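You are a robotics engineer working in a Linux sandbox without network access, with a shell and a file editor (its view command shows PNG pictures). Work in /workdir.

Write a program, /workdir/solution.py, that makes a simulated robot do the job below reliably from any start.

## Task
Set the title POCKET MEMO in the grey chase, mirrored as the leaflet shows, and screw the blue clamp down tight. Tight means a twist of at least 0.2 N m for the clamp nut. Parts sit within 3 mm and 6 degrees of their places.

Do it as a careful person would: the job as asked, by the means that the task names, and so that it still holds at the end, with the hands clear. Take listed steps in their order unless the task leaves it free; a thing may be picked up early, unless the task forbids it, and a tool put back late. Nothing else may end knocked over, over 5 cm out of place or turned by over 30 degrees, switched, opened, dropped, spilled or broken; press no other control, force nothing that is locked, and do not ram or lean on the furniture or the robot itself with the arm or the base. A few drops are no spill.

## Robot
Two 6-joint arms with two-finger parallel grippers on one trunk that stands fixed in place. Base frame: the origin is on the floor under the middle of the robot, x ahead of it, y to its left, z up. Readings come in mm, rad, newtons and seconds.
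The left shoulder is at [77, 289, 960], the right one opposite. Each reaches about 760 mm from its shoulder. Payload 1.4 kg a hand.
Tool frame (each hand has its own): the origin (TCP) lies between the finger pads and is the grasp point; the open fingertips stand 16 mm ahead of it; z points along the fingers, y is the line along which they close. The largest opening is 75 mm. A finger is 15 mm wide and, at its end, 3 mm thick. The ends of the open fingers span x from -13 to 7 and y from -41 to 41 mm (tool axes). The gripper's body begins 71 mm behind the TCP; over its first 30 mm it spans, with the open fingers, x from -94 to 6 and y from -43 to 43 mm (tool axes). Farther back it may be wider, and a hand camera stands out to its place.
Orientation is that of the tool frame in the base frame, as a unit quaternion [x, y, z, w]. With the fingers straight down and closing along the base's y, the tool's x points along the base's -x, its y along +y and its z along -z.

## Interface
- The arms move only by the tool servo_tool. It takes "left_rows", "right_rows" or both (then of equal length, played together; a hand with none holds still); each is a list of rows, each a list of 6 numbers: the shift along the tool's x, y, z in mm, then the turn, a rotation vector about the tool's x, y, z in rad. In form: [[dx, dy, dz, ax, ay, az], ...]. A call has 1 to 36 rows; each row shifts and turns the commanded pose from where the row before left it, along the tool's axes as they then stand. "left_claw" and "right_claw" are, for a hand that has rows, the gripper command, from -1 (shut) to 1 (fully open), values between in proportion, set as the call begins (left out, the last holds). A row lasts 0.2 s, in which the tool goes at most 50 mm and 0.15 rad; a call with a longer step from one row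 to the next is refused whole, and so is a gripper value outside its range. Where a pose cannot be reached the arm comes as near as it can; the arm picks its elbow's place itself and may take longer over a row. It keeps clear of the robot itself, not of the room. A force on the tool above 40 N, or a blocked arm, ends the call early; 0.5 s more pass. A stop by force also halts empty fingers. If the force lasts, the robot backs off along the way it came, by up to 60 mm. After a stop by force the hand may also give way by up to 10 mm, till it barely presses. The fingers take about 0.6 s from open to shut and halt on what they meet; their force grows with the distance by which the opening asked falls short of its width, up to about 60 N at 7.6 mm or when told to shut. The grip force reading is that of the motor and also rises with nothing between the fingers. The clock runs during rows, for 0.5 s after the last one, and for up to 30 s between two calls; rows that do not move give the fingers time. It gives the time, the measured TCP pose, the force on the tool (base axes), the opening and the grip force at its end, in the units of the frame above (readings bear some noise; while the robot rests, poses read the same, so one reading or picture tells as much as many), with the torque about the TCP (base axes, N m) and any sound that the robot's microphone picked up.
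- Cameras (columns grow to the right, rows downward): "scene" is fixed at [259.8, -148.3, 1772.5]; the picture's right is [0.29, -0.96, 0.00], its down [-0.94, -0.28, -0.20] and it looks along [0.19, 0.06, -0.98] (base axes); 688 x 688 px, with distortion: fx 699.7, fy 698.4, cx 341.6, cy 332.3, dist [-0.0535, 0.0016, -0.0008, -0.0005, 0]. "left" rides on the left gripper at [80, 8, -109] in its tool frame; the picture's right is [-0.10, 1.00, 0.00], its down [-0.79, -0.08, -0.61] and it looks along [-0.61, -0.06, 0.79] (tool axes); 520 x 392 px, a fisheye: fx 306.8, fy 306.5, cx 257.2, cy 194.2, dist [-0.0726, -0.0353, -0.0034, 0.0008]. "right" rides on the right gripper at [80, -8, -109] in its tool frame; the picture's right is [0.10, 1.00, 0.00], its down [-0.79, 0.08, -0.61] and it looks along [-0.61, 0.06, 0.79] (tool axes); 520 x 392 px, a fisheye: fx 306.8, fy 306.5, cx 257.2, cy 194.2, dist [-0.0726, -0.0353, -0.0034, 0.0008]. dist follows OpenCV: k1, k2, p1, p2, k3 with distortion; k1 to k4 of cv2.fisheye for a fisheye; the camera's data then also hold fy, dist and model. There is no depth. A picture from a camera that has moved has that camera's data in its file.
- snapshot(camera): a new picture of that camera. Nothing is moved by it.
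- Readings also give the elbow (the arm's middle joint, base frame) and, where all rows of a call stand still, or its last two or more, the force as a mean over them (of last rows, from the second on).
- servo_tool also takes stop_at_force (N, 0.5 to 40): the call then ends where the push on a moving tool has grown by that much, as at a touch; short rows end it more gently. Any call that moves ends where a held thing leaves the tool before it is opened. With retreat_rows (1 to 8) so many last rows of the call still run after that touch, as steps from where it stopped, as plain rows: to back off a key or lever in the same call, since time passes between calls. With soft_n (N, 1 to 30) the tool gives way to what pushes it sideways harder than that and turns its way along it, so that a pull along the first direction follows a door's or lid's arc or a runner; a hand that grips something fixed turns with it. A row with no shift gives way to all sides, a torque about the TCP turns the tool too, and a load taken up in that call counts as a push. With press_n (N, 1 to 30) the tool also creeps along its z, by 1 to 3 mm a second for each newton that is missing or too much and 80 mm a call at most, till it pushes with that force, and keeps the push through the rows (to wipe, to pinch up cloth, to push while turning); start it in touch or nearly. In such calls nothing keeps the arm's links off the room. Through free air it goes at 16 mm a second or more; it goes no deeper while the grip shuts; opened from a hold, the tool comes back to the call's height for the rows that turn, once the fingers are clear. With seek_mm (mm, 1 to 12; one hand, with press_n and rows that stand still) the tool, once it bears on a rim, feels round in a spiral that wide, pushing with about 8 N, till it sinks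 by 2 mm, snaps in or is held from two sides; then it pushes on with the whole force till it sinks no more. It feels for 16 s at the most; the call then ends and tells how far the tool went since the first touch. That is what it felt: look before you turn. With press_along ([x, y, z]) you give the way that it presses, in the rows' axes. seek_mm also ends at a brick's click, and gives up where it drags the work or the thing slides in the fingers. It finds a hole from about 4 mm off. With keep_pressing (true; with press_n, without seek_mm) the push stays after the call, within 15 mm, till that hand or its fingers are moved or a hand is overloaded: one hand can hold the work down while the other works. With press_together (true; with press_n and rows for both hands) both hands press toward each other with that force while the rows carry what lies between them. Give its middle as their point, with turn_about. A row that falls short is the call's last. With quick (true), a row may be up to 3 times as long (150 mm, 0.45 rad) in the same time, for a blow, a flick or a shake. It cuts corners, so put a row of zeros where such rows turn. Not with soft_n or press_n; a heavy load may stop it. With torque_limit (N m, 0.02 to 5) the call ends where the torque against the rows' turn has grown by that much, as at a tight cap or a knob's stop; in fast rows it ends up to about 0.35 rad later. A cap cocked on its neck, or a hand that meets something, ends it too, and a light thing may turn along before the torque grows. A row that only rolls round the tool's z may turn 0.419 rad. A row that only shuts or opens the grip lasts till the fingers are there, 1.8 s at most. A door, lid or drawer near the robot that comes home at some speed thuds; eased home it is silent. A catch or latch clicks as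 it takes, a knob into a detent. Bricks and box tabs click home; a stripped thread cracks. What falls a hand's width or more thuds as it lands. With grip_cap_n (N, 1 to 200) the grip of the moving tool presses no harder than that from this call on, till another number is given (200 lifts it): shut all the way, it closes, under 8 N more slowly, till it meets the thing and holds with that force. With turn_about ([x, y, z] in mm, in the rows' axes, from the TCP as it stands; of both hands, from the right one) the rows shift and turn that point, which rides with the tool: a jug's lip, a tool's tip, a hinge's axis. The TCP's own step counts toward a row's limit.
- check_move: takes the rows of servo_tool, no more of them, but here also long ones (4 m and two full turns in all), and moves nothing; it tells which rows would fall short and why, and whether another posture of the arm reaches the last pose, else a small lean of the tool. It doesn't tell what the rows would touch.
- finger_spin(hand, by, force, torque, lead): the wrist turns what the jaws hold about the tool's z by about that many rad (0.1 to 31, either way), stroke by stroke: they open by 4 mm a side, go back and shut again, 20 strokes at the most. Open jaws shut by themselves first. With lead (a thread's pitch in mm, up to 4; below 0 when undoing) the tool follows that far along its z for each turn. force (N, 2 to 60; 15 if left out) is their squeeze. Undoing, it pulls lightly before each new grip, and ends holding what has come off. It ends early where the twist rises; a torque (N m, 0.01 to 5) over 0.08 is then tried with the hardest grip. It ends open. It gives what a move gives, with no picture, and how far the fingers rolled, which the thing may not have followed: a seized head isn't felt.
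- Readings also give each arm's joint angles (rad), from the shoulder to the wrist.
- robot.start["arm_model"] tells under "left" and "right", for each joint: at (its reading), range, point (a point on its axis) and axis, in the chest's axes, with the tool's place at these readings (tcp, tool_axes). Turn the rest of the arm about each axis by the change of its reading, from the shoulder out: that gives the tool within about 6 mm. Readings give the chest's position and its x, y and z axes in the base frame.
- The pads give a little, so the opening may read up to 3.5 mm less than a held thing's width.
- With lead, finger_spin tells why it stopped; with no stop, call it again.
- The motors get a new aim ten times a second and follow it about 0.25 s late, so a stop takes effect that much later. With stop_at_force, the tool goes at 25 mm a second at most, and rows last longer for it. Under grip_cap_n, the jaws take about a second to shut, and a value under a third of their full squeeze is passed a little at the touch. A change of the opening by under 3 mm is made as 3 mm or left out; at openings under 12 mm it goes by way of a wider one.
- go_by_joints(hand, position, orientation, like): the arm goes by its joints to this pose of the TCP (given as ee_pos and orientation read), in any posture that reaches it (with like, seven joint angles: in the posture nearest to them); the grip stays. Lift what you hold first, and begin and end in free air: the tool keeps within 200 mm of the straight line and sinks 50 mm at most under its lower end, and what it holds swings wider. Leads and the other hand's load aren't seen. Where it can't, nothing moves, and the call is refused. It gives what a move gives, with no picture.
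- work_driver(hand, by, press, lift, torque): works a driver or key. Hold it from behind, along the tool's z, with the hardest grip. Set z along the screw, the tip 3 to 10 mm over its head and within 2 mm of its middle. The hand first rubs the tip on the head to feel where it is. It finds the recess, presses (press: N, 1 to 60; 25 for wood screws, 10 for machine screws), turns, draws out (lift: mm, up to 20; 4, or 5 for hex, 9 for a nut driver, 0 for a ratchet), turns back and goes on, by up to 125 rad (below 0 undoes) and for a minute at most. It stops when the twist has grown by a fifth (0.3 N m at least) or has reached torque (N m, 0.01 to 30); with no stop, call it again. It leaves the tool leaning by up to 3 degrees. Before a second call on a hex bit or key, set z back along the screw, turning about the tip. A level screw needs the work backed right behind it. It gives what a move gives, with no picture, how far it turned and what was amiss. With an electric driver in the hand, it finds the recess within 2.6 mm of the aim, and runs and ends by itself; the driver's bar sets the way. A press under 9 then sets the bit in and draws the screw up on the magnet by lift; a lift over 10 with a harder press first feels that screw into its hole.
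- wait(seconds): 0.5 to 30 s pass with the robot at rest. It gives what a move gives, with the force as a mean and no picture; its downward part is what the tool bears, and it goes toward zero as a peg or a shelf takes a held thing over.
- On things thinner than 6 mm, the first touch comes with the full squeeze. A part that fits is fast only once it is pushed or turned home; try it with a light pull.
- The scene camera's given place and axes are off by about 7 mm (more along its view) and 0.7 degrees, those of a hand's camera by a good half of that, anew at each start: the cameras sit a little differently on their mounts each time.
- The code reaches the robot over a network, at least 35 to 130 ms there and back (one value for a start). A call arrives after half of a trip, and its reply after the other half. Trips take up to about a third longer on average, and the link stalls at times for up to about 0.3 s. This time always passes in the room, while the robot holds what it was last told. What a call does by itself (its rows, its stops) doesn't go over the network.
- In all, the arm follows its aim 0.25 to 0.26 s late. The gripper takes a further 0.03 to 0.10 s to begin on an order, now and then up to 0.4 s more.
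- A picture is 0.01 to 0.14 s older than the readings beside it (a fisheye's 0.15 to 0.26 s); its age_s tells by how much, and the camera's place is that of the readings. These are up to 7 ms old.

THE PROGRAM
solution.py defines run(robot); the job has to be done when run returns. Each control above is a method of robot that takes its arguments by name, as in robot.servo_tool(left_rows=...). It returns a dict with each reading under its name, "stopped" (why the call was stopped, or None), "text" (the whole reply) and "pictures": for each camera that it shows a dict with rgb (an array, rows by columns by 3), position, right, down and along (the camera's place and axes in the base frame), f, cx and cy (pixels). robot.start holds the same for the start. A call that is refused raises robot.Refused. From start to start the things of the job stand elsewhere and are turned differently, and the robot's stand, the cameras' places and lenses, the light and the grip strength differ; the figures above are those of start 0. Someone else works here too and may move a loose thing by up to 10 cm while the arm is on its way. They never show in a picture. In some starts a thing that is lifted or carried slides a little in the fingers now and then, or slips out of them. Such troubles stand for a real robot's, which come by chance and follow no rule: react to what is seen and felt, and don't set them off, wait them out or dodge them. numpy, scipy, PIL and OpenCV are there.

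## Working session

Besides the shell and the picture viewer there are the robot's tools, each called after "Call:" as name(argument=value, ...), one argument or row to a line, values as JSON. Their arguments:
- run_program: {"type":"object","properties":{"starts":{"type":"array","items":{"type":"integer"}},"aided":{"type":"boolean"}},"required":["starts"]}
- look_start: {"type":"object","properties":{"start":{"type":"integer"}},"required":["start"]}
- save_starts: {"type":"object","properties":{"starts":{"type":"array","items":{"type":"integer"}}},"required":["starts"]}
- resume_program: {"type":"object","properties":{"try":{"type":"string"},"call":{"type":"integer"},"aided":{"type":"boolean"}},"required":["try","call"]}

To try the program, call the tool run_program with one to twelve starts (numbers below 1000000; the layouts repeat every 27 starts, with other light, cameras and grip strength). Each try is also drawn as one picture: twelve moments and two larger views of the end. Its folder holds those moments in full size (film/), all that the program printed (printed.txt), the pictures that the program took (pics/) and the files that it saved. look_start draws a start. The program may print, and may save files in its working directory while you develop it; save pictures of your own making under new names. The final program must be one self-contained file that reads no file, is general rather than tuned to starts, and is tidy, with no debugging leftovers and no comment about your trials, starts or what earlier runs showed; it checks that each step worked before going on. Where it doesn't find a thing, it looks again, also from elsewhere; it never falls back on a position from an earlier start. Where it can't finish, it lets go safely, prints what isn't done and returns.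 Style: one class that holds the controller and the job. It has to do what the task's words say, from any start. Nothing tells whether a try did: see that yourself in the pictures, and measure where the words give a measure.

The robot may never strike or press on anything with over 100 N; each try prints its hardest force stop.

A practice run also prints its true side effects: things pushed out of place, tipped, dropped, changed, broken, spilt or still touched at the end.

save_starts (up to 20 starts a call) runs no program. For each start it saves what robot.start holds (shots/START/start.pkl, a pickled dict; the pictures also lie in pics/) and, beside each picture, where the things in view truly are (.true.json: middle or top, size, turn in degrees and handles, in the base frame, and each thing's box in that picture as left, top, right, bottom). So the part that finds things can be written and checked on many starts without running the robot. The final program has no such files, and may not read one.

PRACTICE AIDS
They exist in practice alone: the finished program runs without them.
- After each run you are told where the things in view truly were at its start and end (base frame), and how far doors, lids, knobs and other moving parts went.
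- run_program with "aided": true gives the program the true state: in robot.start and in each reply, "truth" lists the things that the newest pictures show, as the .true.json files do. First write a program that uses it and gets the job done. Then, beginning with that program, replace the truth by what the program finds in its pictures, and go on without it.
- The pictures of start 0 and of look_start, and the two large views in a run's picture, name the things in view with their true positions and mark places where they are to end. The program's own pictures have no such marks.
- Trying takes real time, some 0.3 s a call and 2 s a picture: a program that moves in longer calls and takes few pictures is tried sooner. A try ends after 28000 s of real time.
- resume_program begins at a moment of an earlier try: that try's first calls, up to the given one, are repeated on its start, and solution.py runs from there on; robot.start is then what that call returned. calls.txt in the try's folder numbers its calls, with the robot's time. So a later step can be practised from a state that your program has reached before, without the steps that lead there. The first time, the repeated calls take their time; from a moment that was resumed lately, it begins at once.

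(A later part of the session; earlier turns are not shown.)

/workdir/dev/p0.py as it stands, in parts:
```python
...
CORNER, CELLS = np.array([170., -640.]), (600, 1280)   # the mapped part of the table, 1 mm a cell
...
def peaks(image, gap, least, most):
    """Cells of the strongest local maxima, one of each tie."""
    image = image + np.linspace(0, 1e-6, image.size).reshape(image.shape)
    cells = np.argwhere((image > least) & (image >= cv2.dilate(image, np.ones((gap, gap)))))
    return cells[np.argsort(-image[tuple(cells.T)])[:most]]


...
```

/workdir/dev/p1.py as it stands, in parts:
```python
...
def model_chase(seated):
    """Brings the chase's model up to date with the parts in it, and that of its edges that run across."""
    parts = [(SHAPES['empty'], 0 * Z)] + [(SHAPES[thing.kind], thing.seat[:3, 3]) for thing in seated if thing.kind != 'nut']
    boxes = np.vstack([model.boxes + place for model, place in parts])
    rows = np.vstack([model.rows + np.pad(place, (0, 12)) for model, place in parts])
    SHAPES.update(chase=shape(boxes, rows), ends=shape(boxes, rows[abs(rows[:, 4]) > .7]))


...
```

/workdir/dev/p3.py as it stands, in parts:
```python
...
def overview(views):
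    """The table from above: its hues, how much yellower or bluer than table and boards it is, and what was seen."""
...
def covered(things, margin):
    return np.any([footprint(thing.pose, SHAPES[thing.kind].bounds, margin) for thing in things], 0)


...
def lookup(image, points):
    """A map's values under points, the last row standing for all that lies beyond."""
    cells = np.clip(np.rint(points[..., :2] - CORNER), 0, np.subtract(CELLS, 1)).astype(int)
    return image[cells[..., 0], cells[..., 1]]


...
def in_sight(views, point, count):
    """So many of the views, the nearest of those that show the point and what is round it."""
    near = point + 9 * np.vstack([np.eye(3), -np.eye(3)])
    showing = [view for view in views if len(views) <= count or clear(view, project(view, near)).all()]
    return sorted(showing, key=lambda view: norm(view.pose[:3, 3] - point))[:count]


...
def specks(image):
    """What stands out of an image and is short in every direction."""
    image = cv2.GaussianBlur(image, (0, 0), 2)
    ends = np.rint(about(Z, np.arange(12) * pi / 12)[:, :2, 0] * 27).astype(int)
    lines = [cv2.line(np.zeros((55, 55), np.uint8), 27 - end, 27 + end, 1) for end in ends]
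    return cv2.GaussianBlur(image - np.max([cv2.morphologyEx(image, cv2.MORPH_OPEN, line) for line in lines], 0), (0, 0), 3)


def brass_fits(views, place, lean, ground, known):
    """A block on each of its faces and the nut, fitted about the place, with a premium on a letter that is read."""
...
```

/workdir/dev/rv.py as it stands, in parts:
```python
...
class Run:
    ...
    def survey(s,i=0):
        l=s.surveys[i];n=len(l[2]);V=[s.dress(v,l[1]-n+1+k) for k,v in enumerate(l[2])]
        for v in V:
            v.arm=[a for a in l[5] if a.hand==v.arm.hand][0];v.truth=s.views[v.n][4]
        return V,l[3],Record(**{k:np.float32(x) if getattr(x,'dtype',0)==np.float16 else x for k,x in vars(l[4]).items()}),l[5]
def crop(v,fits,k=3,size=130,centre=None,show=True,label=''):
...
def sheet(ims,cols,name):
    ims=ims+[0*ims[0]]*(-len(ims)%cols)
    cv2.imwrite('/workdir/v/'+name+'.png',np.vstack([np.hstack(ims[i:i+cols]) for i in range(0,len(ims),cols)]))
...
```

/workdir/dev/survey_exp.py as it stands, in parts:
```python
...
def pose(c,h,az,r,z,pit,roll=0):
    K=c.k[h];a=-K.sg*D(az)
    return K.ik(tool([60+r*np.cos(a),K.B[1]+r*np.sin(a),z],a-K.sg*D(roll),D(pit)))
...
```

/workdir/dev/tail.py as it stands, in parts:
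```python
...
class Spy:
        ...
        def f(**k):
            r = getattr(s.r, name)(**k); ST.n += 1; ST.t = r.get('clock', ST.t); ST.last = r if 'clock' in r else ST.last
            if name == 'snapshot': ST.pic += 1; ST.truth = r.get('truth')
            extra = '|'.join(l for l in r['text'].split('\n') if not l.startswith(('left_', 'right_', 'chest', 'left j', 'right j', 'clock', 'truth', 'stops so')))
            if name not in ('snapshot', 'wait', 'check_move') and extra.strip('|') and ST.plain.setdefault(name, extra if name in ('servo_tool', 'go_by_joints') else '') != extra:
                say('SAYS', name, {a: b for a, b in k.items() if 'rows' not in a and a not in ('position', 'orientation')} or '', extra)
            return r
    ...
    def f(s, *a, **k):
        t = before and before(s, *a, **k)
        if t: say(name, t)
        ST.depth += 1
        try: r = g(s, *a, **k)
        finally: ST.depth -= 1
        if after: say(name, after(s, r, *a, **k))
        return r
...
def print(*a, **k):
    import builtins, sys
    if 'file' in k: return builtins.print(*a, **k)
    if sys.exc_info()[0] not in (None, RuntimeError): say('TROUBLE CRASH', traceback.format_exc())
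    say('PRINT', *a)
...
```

```bash
cd /workdir/dev; cat > t8.py <<'EOF'
"""t8.py RUN SURVEY x y : what the survey saw about a place"""
from rv import *
R=Run(sys.argv[1]);ims=[]
p=np.array([float(sys.argv[3]),float(sys.argv[4]),748])
for i in map(int,sys.argv[2].split(',')):
    V,things,g,arms=R.survey(i);model_chase([t for t in things if t.seat is not None]);hues,odd,seen=overview(V)
    for v in V: v.ground=g
    s=specks(-odd);c=np.int32(p[:2]-CORNER)
    print(i,'speck %.3f'%s[c[0]-5:c[0]+6,c[1]-5:c[1]+6].max(),'open',lookup(g.open,p),'clutter',lookup(g.clutter,p),'height',lookup(g.height,p),'rank',[k for k,q in enumerate(peaks(s*(g.open&~covered(things[:1],4)),13,.04,60)) if norm(q-c)<10])
    print('  ',[(f.kind,round(float(f.score),2),f.pose[:3,3].round().tolist()) for f in brass_fits(V,p,np.eye(3),g,things[:1])])
    S=in_sight(V,p,5);ims+=[crop(v,[],3,70,centre=p,label='%d'%v.n) for v in S]+[np.zeros((210,210,3),np.uint8)]*(5-len(S))
    ims.append(cv2.resize(cv2.cvtColor(np.uint8(np.clip(np.pad(g.height,70)[c[0]:c[0]+140,c[1]:c[1]+140]*5,0,255))[::-1,::-1],cv2.COLOR_GRAY2BGR),(210,210)))
sheet(ims,6,'r')
EOF
python3 t8.py 037_start242 0,1,2,4 605 188;cp ../v/r.png ../v/r1.png; python3 t8.py 037_start242 6 626 144; python3 -c "
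import cv2,numpy as np
cv2.imwrite('/workdir/v/r.png',np.vstack([cv2.imread('/workdir/v/r1.png'),cv2.imread('/workdir/v/r.png')]))"
```

```text
0 speck 0.244 open True clutter 0 height 0.0 rank [9]
   [('block', 0.2, [598.0, 191.0, 750.0]), ('block', 0.27, [603.0, 187.0, 747.0]), ('block', 0.63, [604.0, 188.0, 746.0]), ('nut', 0.2, [604.0, 189.0, 746.0]), ('nut', 0.23, [601.0, 191.0, 753.0]), ('nut', 0.23, [607.0, 187.0, 746.0])]
1 speck 0.106 open True clutter 0 height 0.0 rank []
   [('block', 0.32, [600.0, 189.0, 751.0]), ('block', 0.31, [602.0, 188.0, 747.0]), ('block', 0.62, [605.0, 188.0, 746.0]), ('nut', 0.24, [603.0, 189.0, 746.0]), ('nut', 0.17, [606.0, 191.0, 754.0]), ('nut', 0.25, [605.0, 188.0, 746.0])]
2 speck 0.103 open True clutter 0 height 0.0 rank []
   [('block', 0.21, [597.0, 191.0, 752.0]), ('block', 0.34, [603.0, 188.0, 746.0]), ('block', 0.58, [604.0, 188.0, 746.0]), ('nut', 0.19, [604.0, 190.0, 746.0]), ('nut', 0.23, [600.0, 195.0, 752.0]), ('nut', 0.24, [605.0, 187.0, 746.0])]
4 speck 0.178 open True clutter 0 height 0.0 rank [7, 8]
   [('block', 0.18, [599.0, 192.0, 750.0]), ('block', 0.32, [601.0, 188.0, 748.0]), ('block', 0.52, [605.0, 188.0, 746.0]), ('nut', 0.19, [607.0, 189.0, 746.0]), ('nut', 0.19, [602.0, 191.0, 753.0]), ('nut', 0.21, [607.0, 186.0, 747.0])]
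6 speck 0.190 open True clutter 0 height 0.0 rank []
   [('block', 0.27, [620.0, 143.0, 749.0]), ('block', 0.22, [621.0, 146.0, 748.0]), ('block', 0.51, [626.0, 143.0, 745.0]), ('nut', 0.21, [623.0, 147.0, 747.0]), ('nut', 0.27, [621.0, 147.0, 752.0]), ('nut', 0.23, [627.0, 143.0, 745.0])]
```

View /workdir/v/r.png

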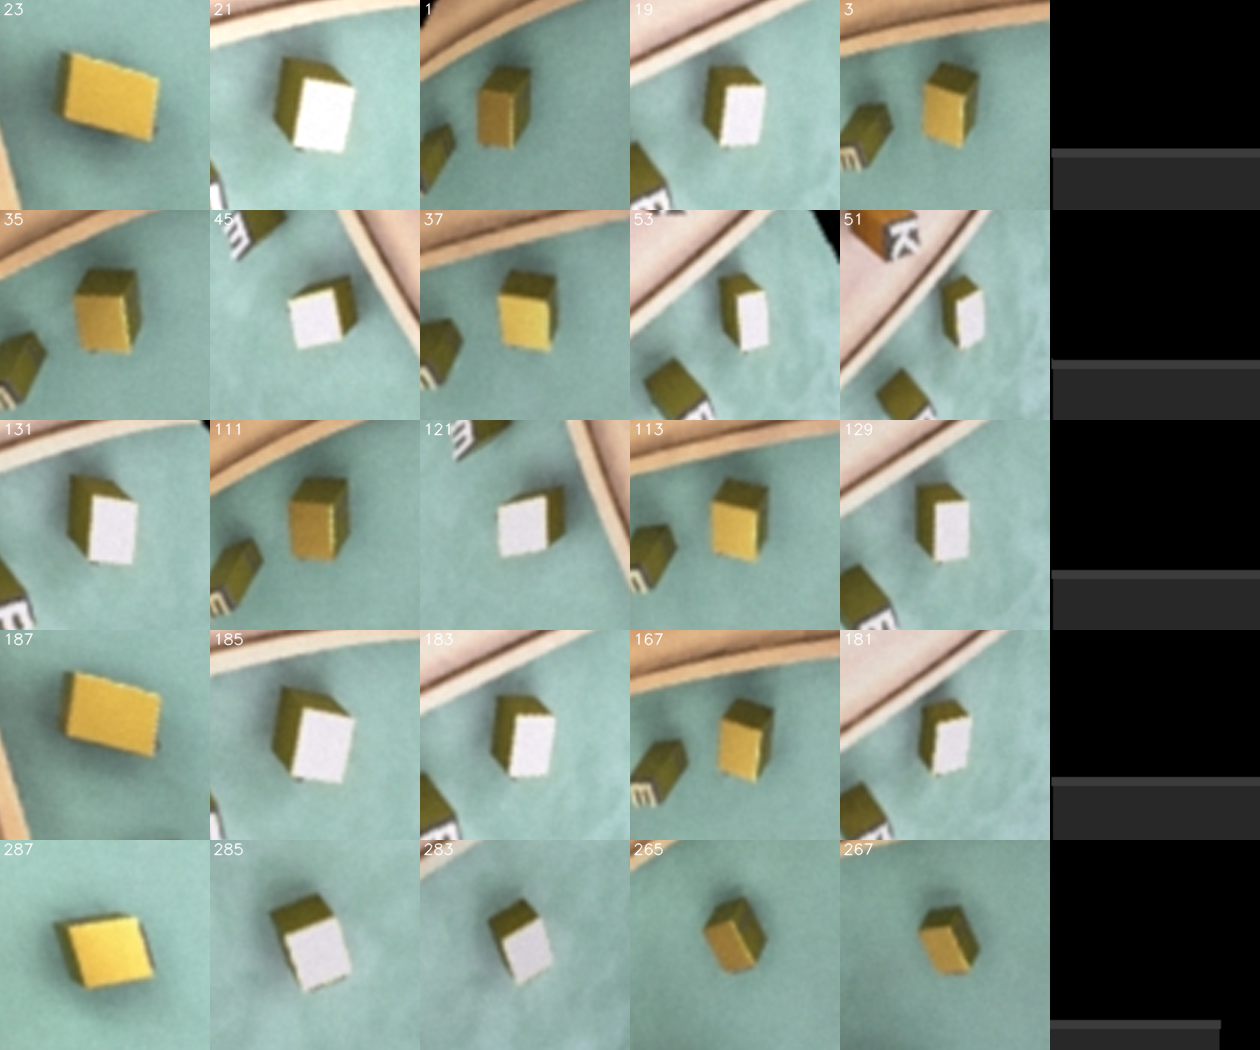

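```bash
cd /workdir/dev; ls; cat build.sh; wc -l p?.py; ls /workdir/runs | tail -20
```

```text
__pycache__
a.py
ard.py
ard2.py
b.py
bound.pkl
build.sh
cal.py
d
data.py
drops.pkl
e.py
e2.py
ed.py
err.py
est.py
ex.py
faces.pkl
fing.py
fitchase.py
geo.py
h0.pkl
h1.pkl
hyst.py
kin.py
kin2.py
layouts.pkl
maps
mkdrops.py
mkmaps.py
mkres.py
off.py
p0.py
p1.py
p2.py
p3.py
p4.py
p5.py
prep.py
rv.py
s
shapes.pkl
survey_exp.py
t1.py
t2.py
t3.py
t4.py
t5.py
t6.py
t7.py
t8.py
tail.py
tfind.py
tplan.py
ts.py
ts.txt
tsurvey.py
vis.py
vis_log.py
x1.py
x2.py
x3.py
x4.py
x5.py
x6.py
x7.py
#!/bin/bash
# build.sh [extra.py] : development build; build.sh final : the clean program
cd /workdir/dev
if [ "$1" = final ]; then cat p0.py p1.py p2.py p3.py p4.py p5.py > ../solution.py; else cat p0.py p1.py p2.py p3.py p4.py p5.py tail.py $1 > ../solution.py; fi
python3 -m py_compile ../solution.py && wc -l ../solution.py
   318 p0.py
   243 p1.py
   144 p2.py
   378 p3.py
   284 p4.py
   865 p5.py
  2232 total
035_start217
035_start220
035_start222
035_start224
035_start227
035_start229
035_start230
036_start216
036_start227
036_start231
036_start232
036_start234
036_start237
036_start239
037_start234
037_start237
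037_start240
037_start241
037_start242
037_start244
```

```bash
cd /workdir/dev; cat p3.py
```

```text
# ---------------------------------------------------------------- mapping the table

GREY = np.array([.17, .18])    # the chase's hue as against the table's
PALE = np.array([.34, .94])    # away from both table and wood: brass lies below zero, steel above
LEAFLET_RISE = 2.5


def hue(rgb):
    """Red and blue against green, whatever the brightness."""
    logs = np.log(np.float32(rgb) + 10)
    return logs[..., ::2] - logs[..., 1:2]


def yellowness(rgb):
    return hue(rgb) @ (1, -1)


def table_hue(views):
    hues = []
    for view in views:
        picture, detail = (image[::6, ::6] for image in from_above(view, TABLE))
        hues.append(hue(picture)[(detail > .7) & (picture[..., 1] < 245)])
    hues = np.concatenate(hues)
    return np.median(hues[hues[:, 0] <= np.median(hues[:, 0])], 0)


def overview(views):
    """The table from above: its hues, how much yellower or bluer than table and boards it is, and what was seen."""
    sums, weights = np.zeros((2,) + CELLS + (3,), np.float32), np.full((2,) + CELLS + (1,), 1e-9, np.float32)
    for view in views:
        for i, (height, power) in enumerate(((4, 6), (12, 2))):
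            picture, detail = from_above(view, TABLE + height)
            weight = detail[..., None] ** power * np.where(picture[..., 1:2] < 250, 1, .05)
            sums[i] += np.dstack([hue(picture) - view.arm.green, picture[..., 1]]) * weight
            weights[i] += weight
    low, raised = sums / weights
    low = cv2.GaussianBlur(low, (0, 0), 1)
    hues = np.where(glare(low[..., :2], low[..., 2])[..., None], 0, low[..., :2])
    return hues, np.float32(raised[..., :2] @ PALE), weights[0, ..., 0] > .2 ** 6


def glare(hues, brightness):
    """Where the table's green fades into white without an edge between."""
    plain = (brightness > 190) & (cv2.morphologyEx(brightness, cv2.MORPH_GRADIENT, disc(5)) < 14) & (norm(hues, axis=2) < .26)
    return ndimage.binary_propagation(plain & (norm(hues, axis=2) < .08), mask=plain)


def disc(radius):
    return cv2.getStructuringElement(cv2.MORPH_ELLIPSE, (2 * radius + 1,) * 2)


def footprint(pose, box, margin=0):
    """Mask of the map's cells under a box."""
    points = carry(pose, corners(np.add(box, [[-margin], [margin]])))[:, :2] - CORNER
    return cv2.fillConvexPoly(np.zeros(CELLS, np.uint8), cv2.convexHull(np.int32(points[:, ::-1] * 16)), 1, shift=4) > 0


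def covered(things, margin):
    return np.any([footprint(thing.pose, SHAPES[thing.kind].bounds, margin) for thing in things], 0)


def rectangles(mask, size, count, period=pi):
    """Where rectangles of this size best fill the mask and stand free of it."""
    small = cv2.resize(np.float32(mask), None, fx=.5, fy=.5, interpolation=cv2.INTER_AREA)
    best, yaws = np.zeros((2,) + small.shape)
    for yaw in np.arange(0, period, radians(2)):
        beyond = (abs(grid(span(130, 2), span(130, 2)) @ about(Z, yaw)[:2, :2]) - np.divide(size, 2)).max(-1)
        inner, ring = np.clip(.5 - beyond / 2, 0, 1), np.clip(np.minimum(beyond, 10 - beyond) / 2 + .5, 0, 1)
        score = cv2.filter2D(small, -1, np.float32(inner / inner.sum() - ring / ring.sum()), borderType=cv2.BORDER_REPLICATE)
        best, yaws = np.maximum(best, score), np.where(score > best, yaw, yaws)
    return [frame(about(Z, yaws[tuple(cell)]), [*(CORNER + 2 * cell + .5), TABLE]) for cell in peaks(best, 61, .5, count)]


def hulls(mask):
    """The mask's patches with their dents filled, those that nearly touch as one."""
    filled = np.zeros(CELLS, np.uint8)
    for contour in cv2.findContours(cv2.dilate(np.uint8(mask), disc(6)), cv2.RETR_EXTERNAL, cv2.CHAIN_APPROX_SIMPLE)[0]:
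        filled |= cv2.erode(cv2.fillConvexPoly(0 * filled, cv2.convexHull(contour), 1), disc(6))
    return filled


def chart(hues, seen, boards, parts):
    """What stays on the table: the level that things stand on, the height to clear, and where it is bare."""
    level, height, known = BOARD * covered(boards, -1), np.zeros(CELLS), covered(boards, 4) | covered(parts, 10)
    for board in boards:
        for box in BOARDS:
            height[footprint(board.pose, box)] = box[1, 2]
    green = (norm(hues, axis=2) < .17) & seen
    table = np.zeros(CELLS, np.uint8)
    cv2.fillConvexPoly(table, cv2.convexHull(cv2.findNonZero(cv2.morphologyEx(np.uint8(green), cv2.MORPH_OPEN, disc(20)))), 1)
    bulk = cv2.morphologyEx(np.uint8(~green & ~known & seen), cv2.MORPH_OPEN, np.ones((25, 25))) & table
    faint = (norm(hues, axis=2) > .145) & ~known & seen & cv2.erode(table, disc(8)) & cv2.dilate(bulk, np.ones((101, 101)))
    foreign = hulls(ndimage.binary_propagation(bulk, mask=faint)) & ~covered(boards, 4) & ~covered(parts, 2)
    depth = cv2.distanceTransform(foreign, cv2.DIST_L2, 5)
    height = np.maximum(height, foreign * np.clip(depth * 2, 19, 50))
    count, labels, boxes, _ = cv2.connectedComponentsWithStats(foreign)
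    for label in range(1, count):
        if boxes[label, cv2.CC_STAT_TOP] > CELLS[0] * .7 and boxes[label, cv2.CC_STAT_WIDTH] > 250:
            behind = np.maximum.accumulate(labels == label, 0)
            height[behind] = np.cumsum(behind, 0)[behind] * LEAFLET_RISE
    bare = cv2.morphologyEx(np.uint8(green | known), cv2.MORPH_CLOSE, disc(22)) & table & (height == 0)
    clutter = hulls(bulk) & ~known
    return Record(chase=parts[0], level=level, height=height, bare=bare > 0, clutter=clutter,
                  open=cv2.dilate(table & ~clutter, disc(4)) > 0)


def lookup(image, points):
    """A map's values under points, the last row standing for all that lies beyond."""
    cells = np.clip(np.rint(points[..., :2] - CORNER), 0, np.subtract(CELLS, 1)).astype(int)
    return image[cells[..., 0], cells[..., 1]]


# ---------------------------------------------------------------- finding the parts

RESTS = rot(pi / 2 * np.array([0 * X, X, Y]))    # a block upright, on its front, on its side
NUT_RESTS = ((RESTS[0], 0), (RESTS[1], pi), (about(X, pi), 0))    # each with the turn that matters in it
LEANS = about(Z, np.arange(6) * pi / 3) @ about(X, radians(27))
TUMBLES = rot(radians([22 * Y, -18 * Y, 18 * X, -18 * X, 90 * Y, 163 * Y]))    # the clamp propped up, on its nose, on its back
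STOCK = dict(P=1, O=2, C=1, K=1, E=2, T=1, M=2, R=1, F=1, spacer=2, nut=1)
ROLLS = about(Z, pi / 2 * np.arange(4))


def in_sight(views, point, count):
    """So many of the views, the nearest of those that show the point and what is round it."""
    near = point + 9 * np.vstack([np.eye(3), -np.eye(3)])
    showing = [view for view in views if len(views) <= count or clear(view, project(view, near)).all()]
    return sorted(showing, key=lambda view: norm(view.pose[:3, 3] - point))[:count]


def level_shifts(reach, heights=(0,), step=1.2):
    return grid(span(reach, step), span(reach, step), heights).reshape(-1, 3)


def sidelong_shifts(view, point, reach):
    """Shifts that move a resting part all about a point of one picture, each the likeliest that does so."""
    ray = point - view.pose[:3, 3]
    shifts = grid(span(reach, .9), span(reach, .9)).reshape(-1, 2) @ np.linalg.svd(ray[None])[2][1:]
    shifts -= np.outer(shifts @ (ray * (1, 1, 6)) / (ray ** 2 @ (1, 1, 6)), ray)
    return shifts[abs(shifts[:, 2]) < 4.5]


def leans(pose):
    return abs(pose[2, :3]).max() < .985


def search(views, kind, pose, shifts, turn, others=()):
    """Finds a part that lies off this pose by one of the shifts and is turned by up to turn."""
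    model, axis = SHAPES[kind], Z if kind == 'clamp' else pose[:3, abs(pose[2, :3]).argmax()]
    turns = span(turn, min(radians(10), 2.4 / norm(model.high[:2])))
    support, count = sweep(views, kind, pose, turns, shifts, others, 1 + min(len(model.points) // 200, 3), axis)
    merit = support / np.sqrt(count + 20) * (1 - np.minimum(abs(turns), .2) * (turn < .5))[:, None]
    turn, shift = np.unravel_index(merit.argmax(), merit.shape)
    spread = loose(2, 2, 8, 5) if leans(pose) else loose(2, 1, .7, 4)
    fit = refine(views, kind, nudged(pose, np.r_[shifts[shift], turns[turn] * axis]), spread, others)
    if kind != 'chase':
        return fit
    steps = span(shifts.max() + 2, .4)    # the long rails say nothing of the place along them; the ends do
    shifts = np.outer(steps + (inv(fit.pose) @ pose)[0, 3], fit.pose[:3, 0])
    merit = (sweep(views, 'ends', fit.pose, [0], shifts, others)[0] + 2) * np.exp(-(steps / steps[0]) ** 2 / 2)
    return refine(views, kind, shifted(fit.pose, shifts[merit.argmax()]), loose(1, 1, .7, 1), others)


def over(chase, points, boxes=CHASE):
    """Whether the points lie over these boxes of the chase."""
    local = carry(inv(chase.pose), points)[..., None, :2]
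    return ((local > boxes[:, 0, :2]) & (local < boxes[:, 1, :2])).all(-1).any(-1)


def levels_near(ground, places):
    """The heights above the table at which something may rest about each of these places."""
    near = places[..., None, :] + level_shifts(4, step=4)
    return np.where(over(ground.chase, near), FLOOR + RAIL * over(ground.chase, near, CHASE[1:]), lookup(ground.level, near))


def search_ground(views, kind, R, place, ground, reach, turn, others=()):
    """Finds a part that rests in this attitude on the table, a board or the chase."""
    pose, shifts = rested(kind, frame(R, [*place[:2], 0]), [TABLE]), level_shifts(reach)
    shifts = np.unique((shifts[:, None] + levels_near(ground, pose[:3, 3] + shifts)[..., None] * Z).reshape(-1, 3), axis=0)
    return search(in_sight(views, pose[:3, 3] + shifts.min(0) * Z, 5), kind, pose, shifts, turn, others)


def facing(view, pose, point, normal):
    """How many pixels fall on a mm of a face, across the way that it is foreshortened."""
    eye = carry(inv(pose), view.pose[:3, 3]) - point
    return view.focal[0] * (eye @ normal) / (eye @ eye)


def read_face(views, pose):
    """Scores for each letter and quarter turn on the top end of a block, and the evidence that this is not its plain foot."""
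    scores, total, evidence = np.zeros((len(GLYPHS), 4)), 0, 0
    points = BANK.points + grid(span(1.4, .7), span(1.4, .7), [TYPE_HEIGHT / 2]).reshape(-1, 1, 3)
    middle = grid(span(5, 1), span(5, 1), [TYPE_HEIGHT / 2 - RELIEF]).reshape(-1, 3)
    for view in views:
        detail, pixels = facing(view, pose, Z * TYPE_HEIGHT / 2, Z), project(view, points, pose)
        shown = clear(view, project(view, middle, pose)) & in_the_open(view, carry(pose, middle), 1.5)
        if detail < .35 or shown.mean() < .05:
            continue
        colours = sample(view.rgb, project(view, middle[shown], pose))
        plain = yellowness(colours).mean() > .66 or np.percentile(colours[:, 0], 15) > 215
        contrast = min(colours[:, 0].std() / (colours[:, 0].mean() + 1) / .13, 1) * (not plain)
        evidence += detail ** 2 * shown.mean() * (-1 if plain else contrast > .8)
        if shown.mean() > .6 and clear(view, pixels).mean() > .9:
            red, _, blue = np.float32(sample(view.rgb, pixels)).transpose(2, 0, 1)
            match = glyph_match(np.vstack([red, red - blue]))[0].max(0) * contrast
            scores += detail ** 2 * ndimage.maximum_filter1d(match, 3, mode='wrap')[:, ::len(BANK.yaws) // 4]
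            total += detail ** 2
    return scores / (total + .15), evidence


def name_block(views, fit, others=(), letters=GLYPHS):
    """Tells from its ends which of the letters a block is and fits it again as that, or else tells only its foot."""
    ends = [fit.pose, fit.pose @ frame(about(X, pi), -RELIEF * Z)]
    scores, evidence = map(np.array, zip(*[read_face(views, end) for end in ends]))
    scores[:, [letter not in letters for letter in GLYPHS]] = 0
    end, letter, roll = np.unravel_index(scores.argmax(), scores.shape)
    if scores.max() < .52:
        return Record(**{**vars(fit), 'kind': 'block', 'pose': ends[evidence.argmax()]})
    letter = list(GLYPHS)[letter]
    fits = [refine(views, letter, ends[end] @ frame(ROLLS[roll]), loose(2, 2, .7, 4), others)
            for roll in ((0, 1) if letter == 'O' else (roll,))]
    return max(fits, key=lambda fit: fit.score)


def nick_depth(view, pose, side):
    """How much darker and greyer than beside it the line is where this side of a block may have its nick."""
    points = grid(span(4, 1), [side * DEPTH / 2], NICK + span(3.5, .5))[:, 0]
    colours = sample(view.rgb, project(view, points, pose)).mean(0)
    profile = np.log(colours[:, 0] + 10) + yellowness(colours)
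    return (np.minimum(profile[:-8], profile[8:]) - profile[4:-4]).max()


def find_boards(views, hues):
    """The two best fits among the patches that are yellower than the table, which bright light may bleach."""
    places, boards = [], []
    for least in (.35, .2, .1, .05):
        found = rectangles(hues @ (1, -1) > least, (158, 158), 3, pi / 2)
        places += [place for place in found if all(apart(place, other) > 4 for other in places)]
    fits = [search(in_sight(views, place[:3, 3], 7), 'board', place @ frame(R), level_shifts(4), radians(3))
            for place in places for R in ROLLS[:2]]
    for fit in sorted(fits, key=lambda fit: -fit.score):
        if all(apart(fit.pose, board.pose) > 150 for board in boards):
            boards.append(fit)
    return boards[:2]


def find_chase(views, hues, closing):
    """The best fit among the grey patches, with gaps in them closed that parts of this half width leave."""
    grey = cv2.morphologyEx(np.uint8(norm(hues - GREY, axis=2) < .12), cv2.MORPH_CLOSE, disc(closing))
    fits = []
    for place in rectangles(grey, CHASE[0, 1, :2] * 2, 5):
        showing = in_sight(views, place[:3, 3], 4)
        tries = [search(showing, 'chase', place @ frame(R, (along, 0, FLOOR)), level_shifts(5, (-2, 0)), radians(3))
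                 for R in ROLLS[::2] for along in (-12, 0, 12)]
        fits.append(max(tries, key=lambda fit: fit.score + sweep(showing, 'ends', fit.pose, [0], Z[None] * 0)[0].item() / 1000))
    return max(fits, key=lambda fit: fit.score, default=None)


def find_clamp(views, hues, ground, places):
    """The best fit at these places and the blue patches; failing a level one, the clamp may have fallen on something."""
    patches = CORNER + peaks(cv2.GaussianBlur(np.float32(hues @ (-1, 1) > .18), (0, 0), 25), 81, .12, 4)
    fits = [search_ground(views, 'clamp', np.eye(3), place, ground, 16, pi) for place in [*places, *patches]]
    if max((fit.score for fit in fits), default=0) < .4:
        for place, R in product(patches[:2], TUMBLES):
            fits.append(search_ground(views, 'clamp', R, place, ground, 16, pi))
            fits[-1].score -= .08
    return max(fits, key=lambda fit: fit.score, default=None)


def paleness(fit):
    """How pale the part's top looks in each view of a fit."""
    R, half = fit.pose[:3, :3], SHAPES[fit.kind].high
    upward = np.round(R[2]) * half
    points = upward + grid(*[(-.6, 0, .6)] * 3).reshape(-1, 3) * (half - abs(upward))
    hues = [hue(sample(mark.view.rgb, project(mark.view, points, fit.pose))) - mark.view.arm.green for mark in fit.marks]
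    return np.reshape(hues, (-1, 2)) @ PALE


def specks(image):
    """What stands out of an image and is short in every direction."""
    image = cv2.GaussianBlur(image, (0, 0), 2)
    ends = np.rint(about(Z, np.arange(12) * pi / 12)[:, :2, 0] * 27).astype(int)
    lines = [cv2.line(np.zeros((55, 55), np.uint8), 27 - end, 27 + end, 1) for end in ends]
    return cv2.GaussianBlur(image - np.max([cv2.morphologyEx(image, cv2.MORPH_OPEN, line) for line in lines], 0), (0, 0), 3)


def brass_fits(views, place, lean, ground, known):
    """A block on each of its faces and the nut, fitted about the place, with a premium on a letter that is read."""
    fits = [search_ground(views, 'block', lean @ R, place, ground, 8, pi / 2, known) for R in RESTS]
    fits = [name_block(in_sight(views, fit.pose[:3, 3], 5), fit, known) for fit in fits]
    fits += [search_ground(views, 'nut', lean @ R, place, ground, 10, turn, known) for R, turn in NUT_RESTS]
    for fit in fits:
        fit.score += .2 * (fit.kind in GLYPHS)
    return fits


def steel_fits(views, place, lean, ground, known):
    """The same for a spacer, with a premium on its pale top."""
    fits = [search_ground(views, 'spacer', lean @ R, place, ground, 11, pi / 2, known) for R in RESTS]
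    for fit in fits:
        fit.score += .6 * np.mean(abs(paleness(fit) - .16) < .1) - .4 if fit.marks else 0
    return fits


def find_pieces(views, odd, ground, known):
    """Fits wherever the colour tells of a piece; a strong speck that no level piece explains may be a leaning one."""
    found = []
    for sign, fitter, faint, strong, most in ((-1, brass_fits, .04, .2, 22), (1, steel_fits, .02, .08, 10)):
        signs = specks(sign * odd) * (ground.open & ~covered(known, 4))
        for cell in peaks(signs, 13, faint, most):
            fits = fitter(views, CORNER + cell, np.eye(3), ground, known)
            if max(fit.score for fit in fits) < .5 and signs[tuple(cell)] > .6 * strong and abs(CORNER + cell)[1] < 450:
                fits += [fit for lean in LEANS for fit in fitter(views, CORNER + cell, lean, ground, known)]
            for fit in fits:
                cluttered = lookup(ground.clutter, fit.pose[:3, 3] + level_shifts(5, step=5))
                fit.score += .2 * min(lookup(signs, fit.pose[:3, 3]) / strong, 1) - .05 * leans(fit.pose) - .5 * cluttered.mean()
            found += fits
    return found


def tints(view, chase):
    """How much yellower and how much paler than its bare floor the picture is over the chase."""
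    floor = project(view, grid(np.arange(-78, -25, 4), span(30, 4), [0]).reshape(-1, 3), chase.pose)
    grey = np.median(sample(view.rgb, floor)[clear(view, floor) | ~clear(view, floor).any()], 0)
    shown = view.free * silhouette(view, chase.pose, CHASE[0] * (1, 1, 0)) * (1 - silhouette(view, chase.pose, STUD_BOX + [[-2], [2]]))
    yellow = (yellowness(view.rgb) - yellowness(grey)) / .3 - .5
    pale = specks(np.float32(np.log((view.rgb[..., 2] + 10.) / (grey[2] + 10)) * shown)) / .3
    return cv2.GaussianBlur(np.float32(np.clip(np.dstack([yellow, pale]), 0, 1) * shown[..., None]), (0, 0), 6)


def fit_stray(views, kind, place, ground, known):
    """The attitude, level or leaning, that fits a part on the chase best when it is judged view by view."""
    rests = NUT_RESTS if kind == 'nut' else [(R, pi / 2) for R in RESTS]
    fits = [search_ground(views, kind, lean @ R, place, ground, 7, turn, known)
            for lean, (R, turn) in product([np.eye(3), *LEANS], rests)]
    fits += [search(views, kind, frame(R, place), level_shifts(7, span(8, 2)), turn, known) for R, turn in rests]
    for fit in fits:
        singles = [search([view], kind, fit.pose, sidelong_shifts(view, fit.pose[:3, 3], 2.5), 0, known) for view in views]
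        counts = np.array([single.count for single in singles])
        fit.score = counts @ [single.score for single in singles] / (counts.sum() + 20) - .1 * leans(fit.pose)
    best = max(fits, key=lambda fit: fit.score)
    named = name_block(views, best, known, () if leans(best.pose) else GLYPHS) if kind == 'block' else best
    return Record(kind=named.kind, pose=named.pose, score=best.score)


def find_strays(views, ground, known):
    """Fits where the near views agree that there is brass or steel on the chase."""
    points, found = carry(ground.chase.pose, grid(span(80, 2), span(34, 2), np.arange(4, 31, 2))), []
    signs = np.array([sample(tints(view, ground.chase), project(view, points)) for view in views])
    signs = (signs.mean(0) + signs.min(0)).reshape(-1, 2) / 2
    for sign, kinds, weight in zip(signs.T, (('block', 'nut'), ('spacer',)), (1, .5)):
        if sign.max() > .13:
            place = np.average(points.reshape(-1, 3), 0, np.maximum(sign - .8 * sign.max(), 0))
            for fit in (fit_stray(views, kind, place, ground, known) for kind in kinds):
                fit.score = .5 + (weight * sign.max() + fit.score) / 8
                found.append(fit)
    return found


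def take_stock(fits, there, phantoms):
    """The likeliest fits that agree with the parts that the job has, beside those that are there."""
    def doubt(fit):
        vain = sum(kind == fit.kind and apart(pose, fit.pose) < 8 for kind, pose in phantoms)
        return max(abs(fit.pose[1, 3]) - 450, 0) / 250 + .15 * vain - fit.score

    things = list(there)
    for fit in sorted(fits, key=doubt):
        kinds = [thing.kind for thing in things] + [fit.kind]
        type_count = sum(kind in GLYPHS or kind == 'block' for kind in kinds)
        if (fit.score > (.4 if fit.kind == 'nut' else .52) and kinds.count(fit.kind) <= STOCK.get(fit.kind, 12) and type_count <= 12
                and all(apart(fit.pose, thing.pose) > 11 for thing in things if thing.kind not in HANDLES)):
            things.append(part(fit))
    return things


def part(fit):
    return Record(kind=fit.kind, pose=fit.pose, seat=None, nick=getattr(fit, 'nick', 0), known=False)
```

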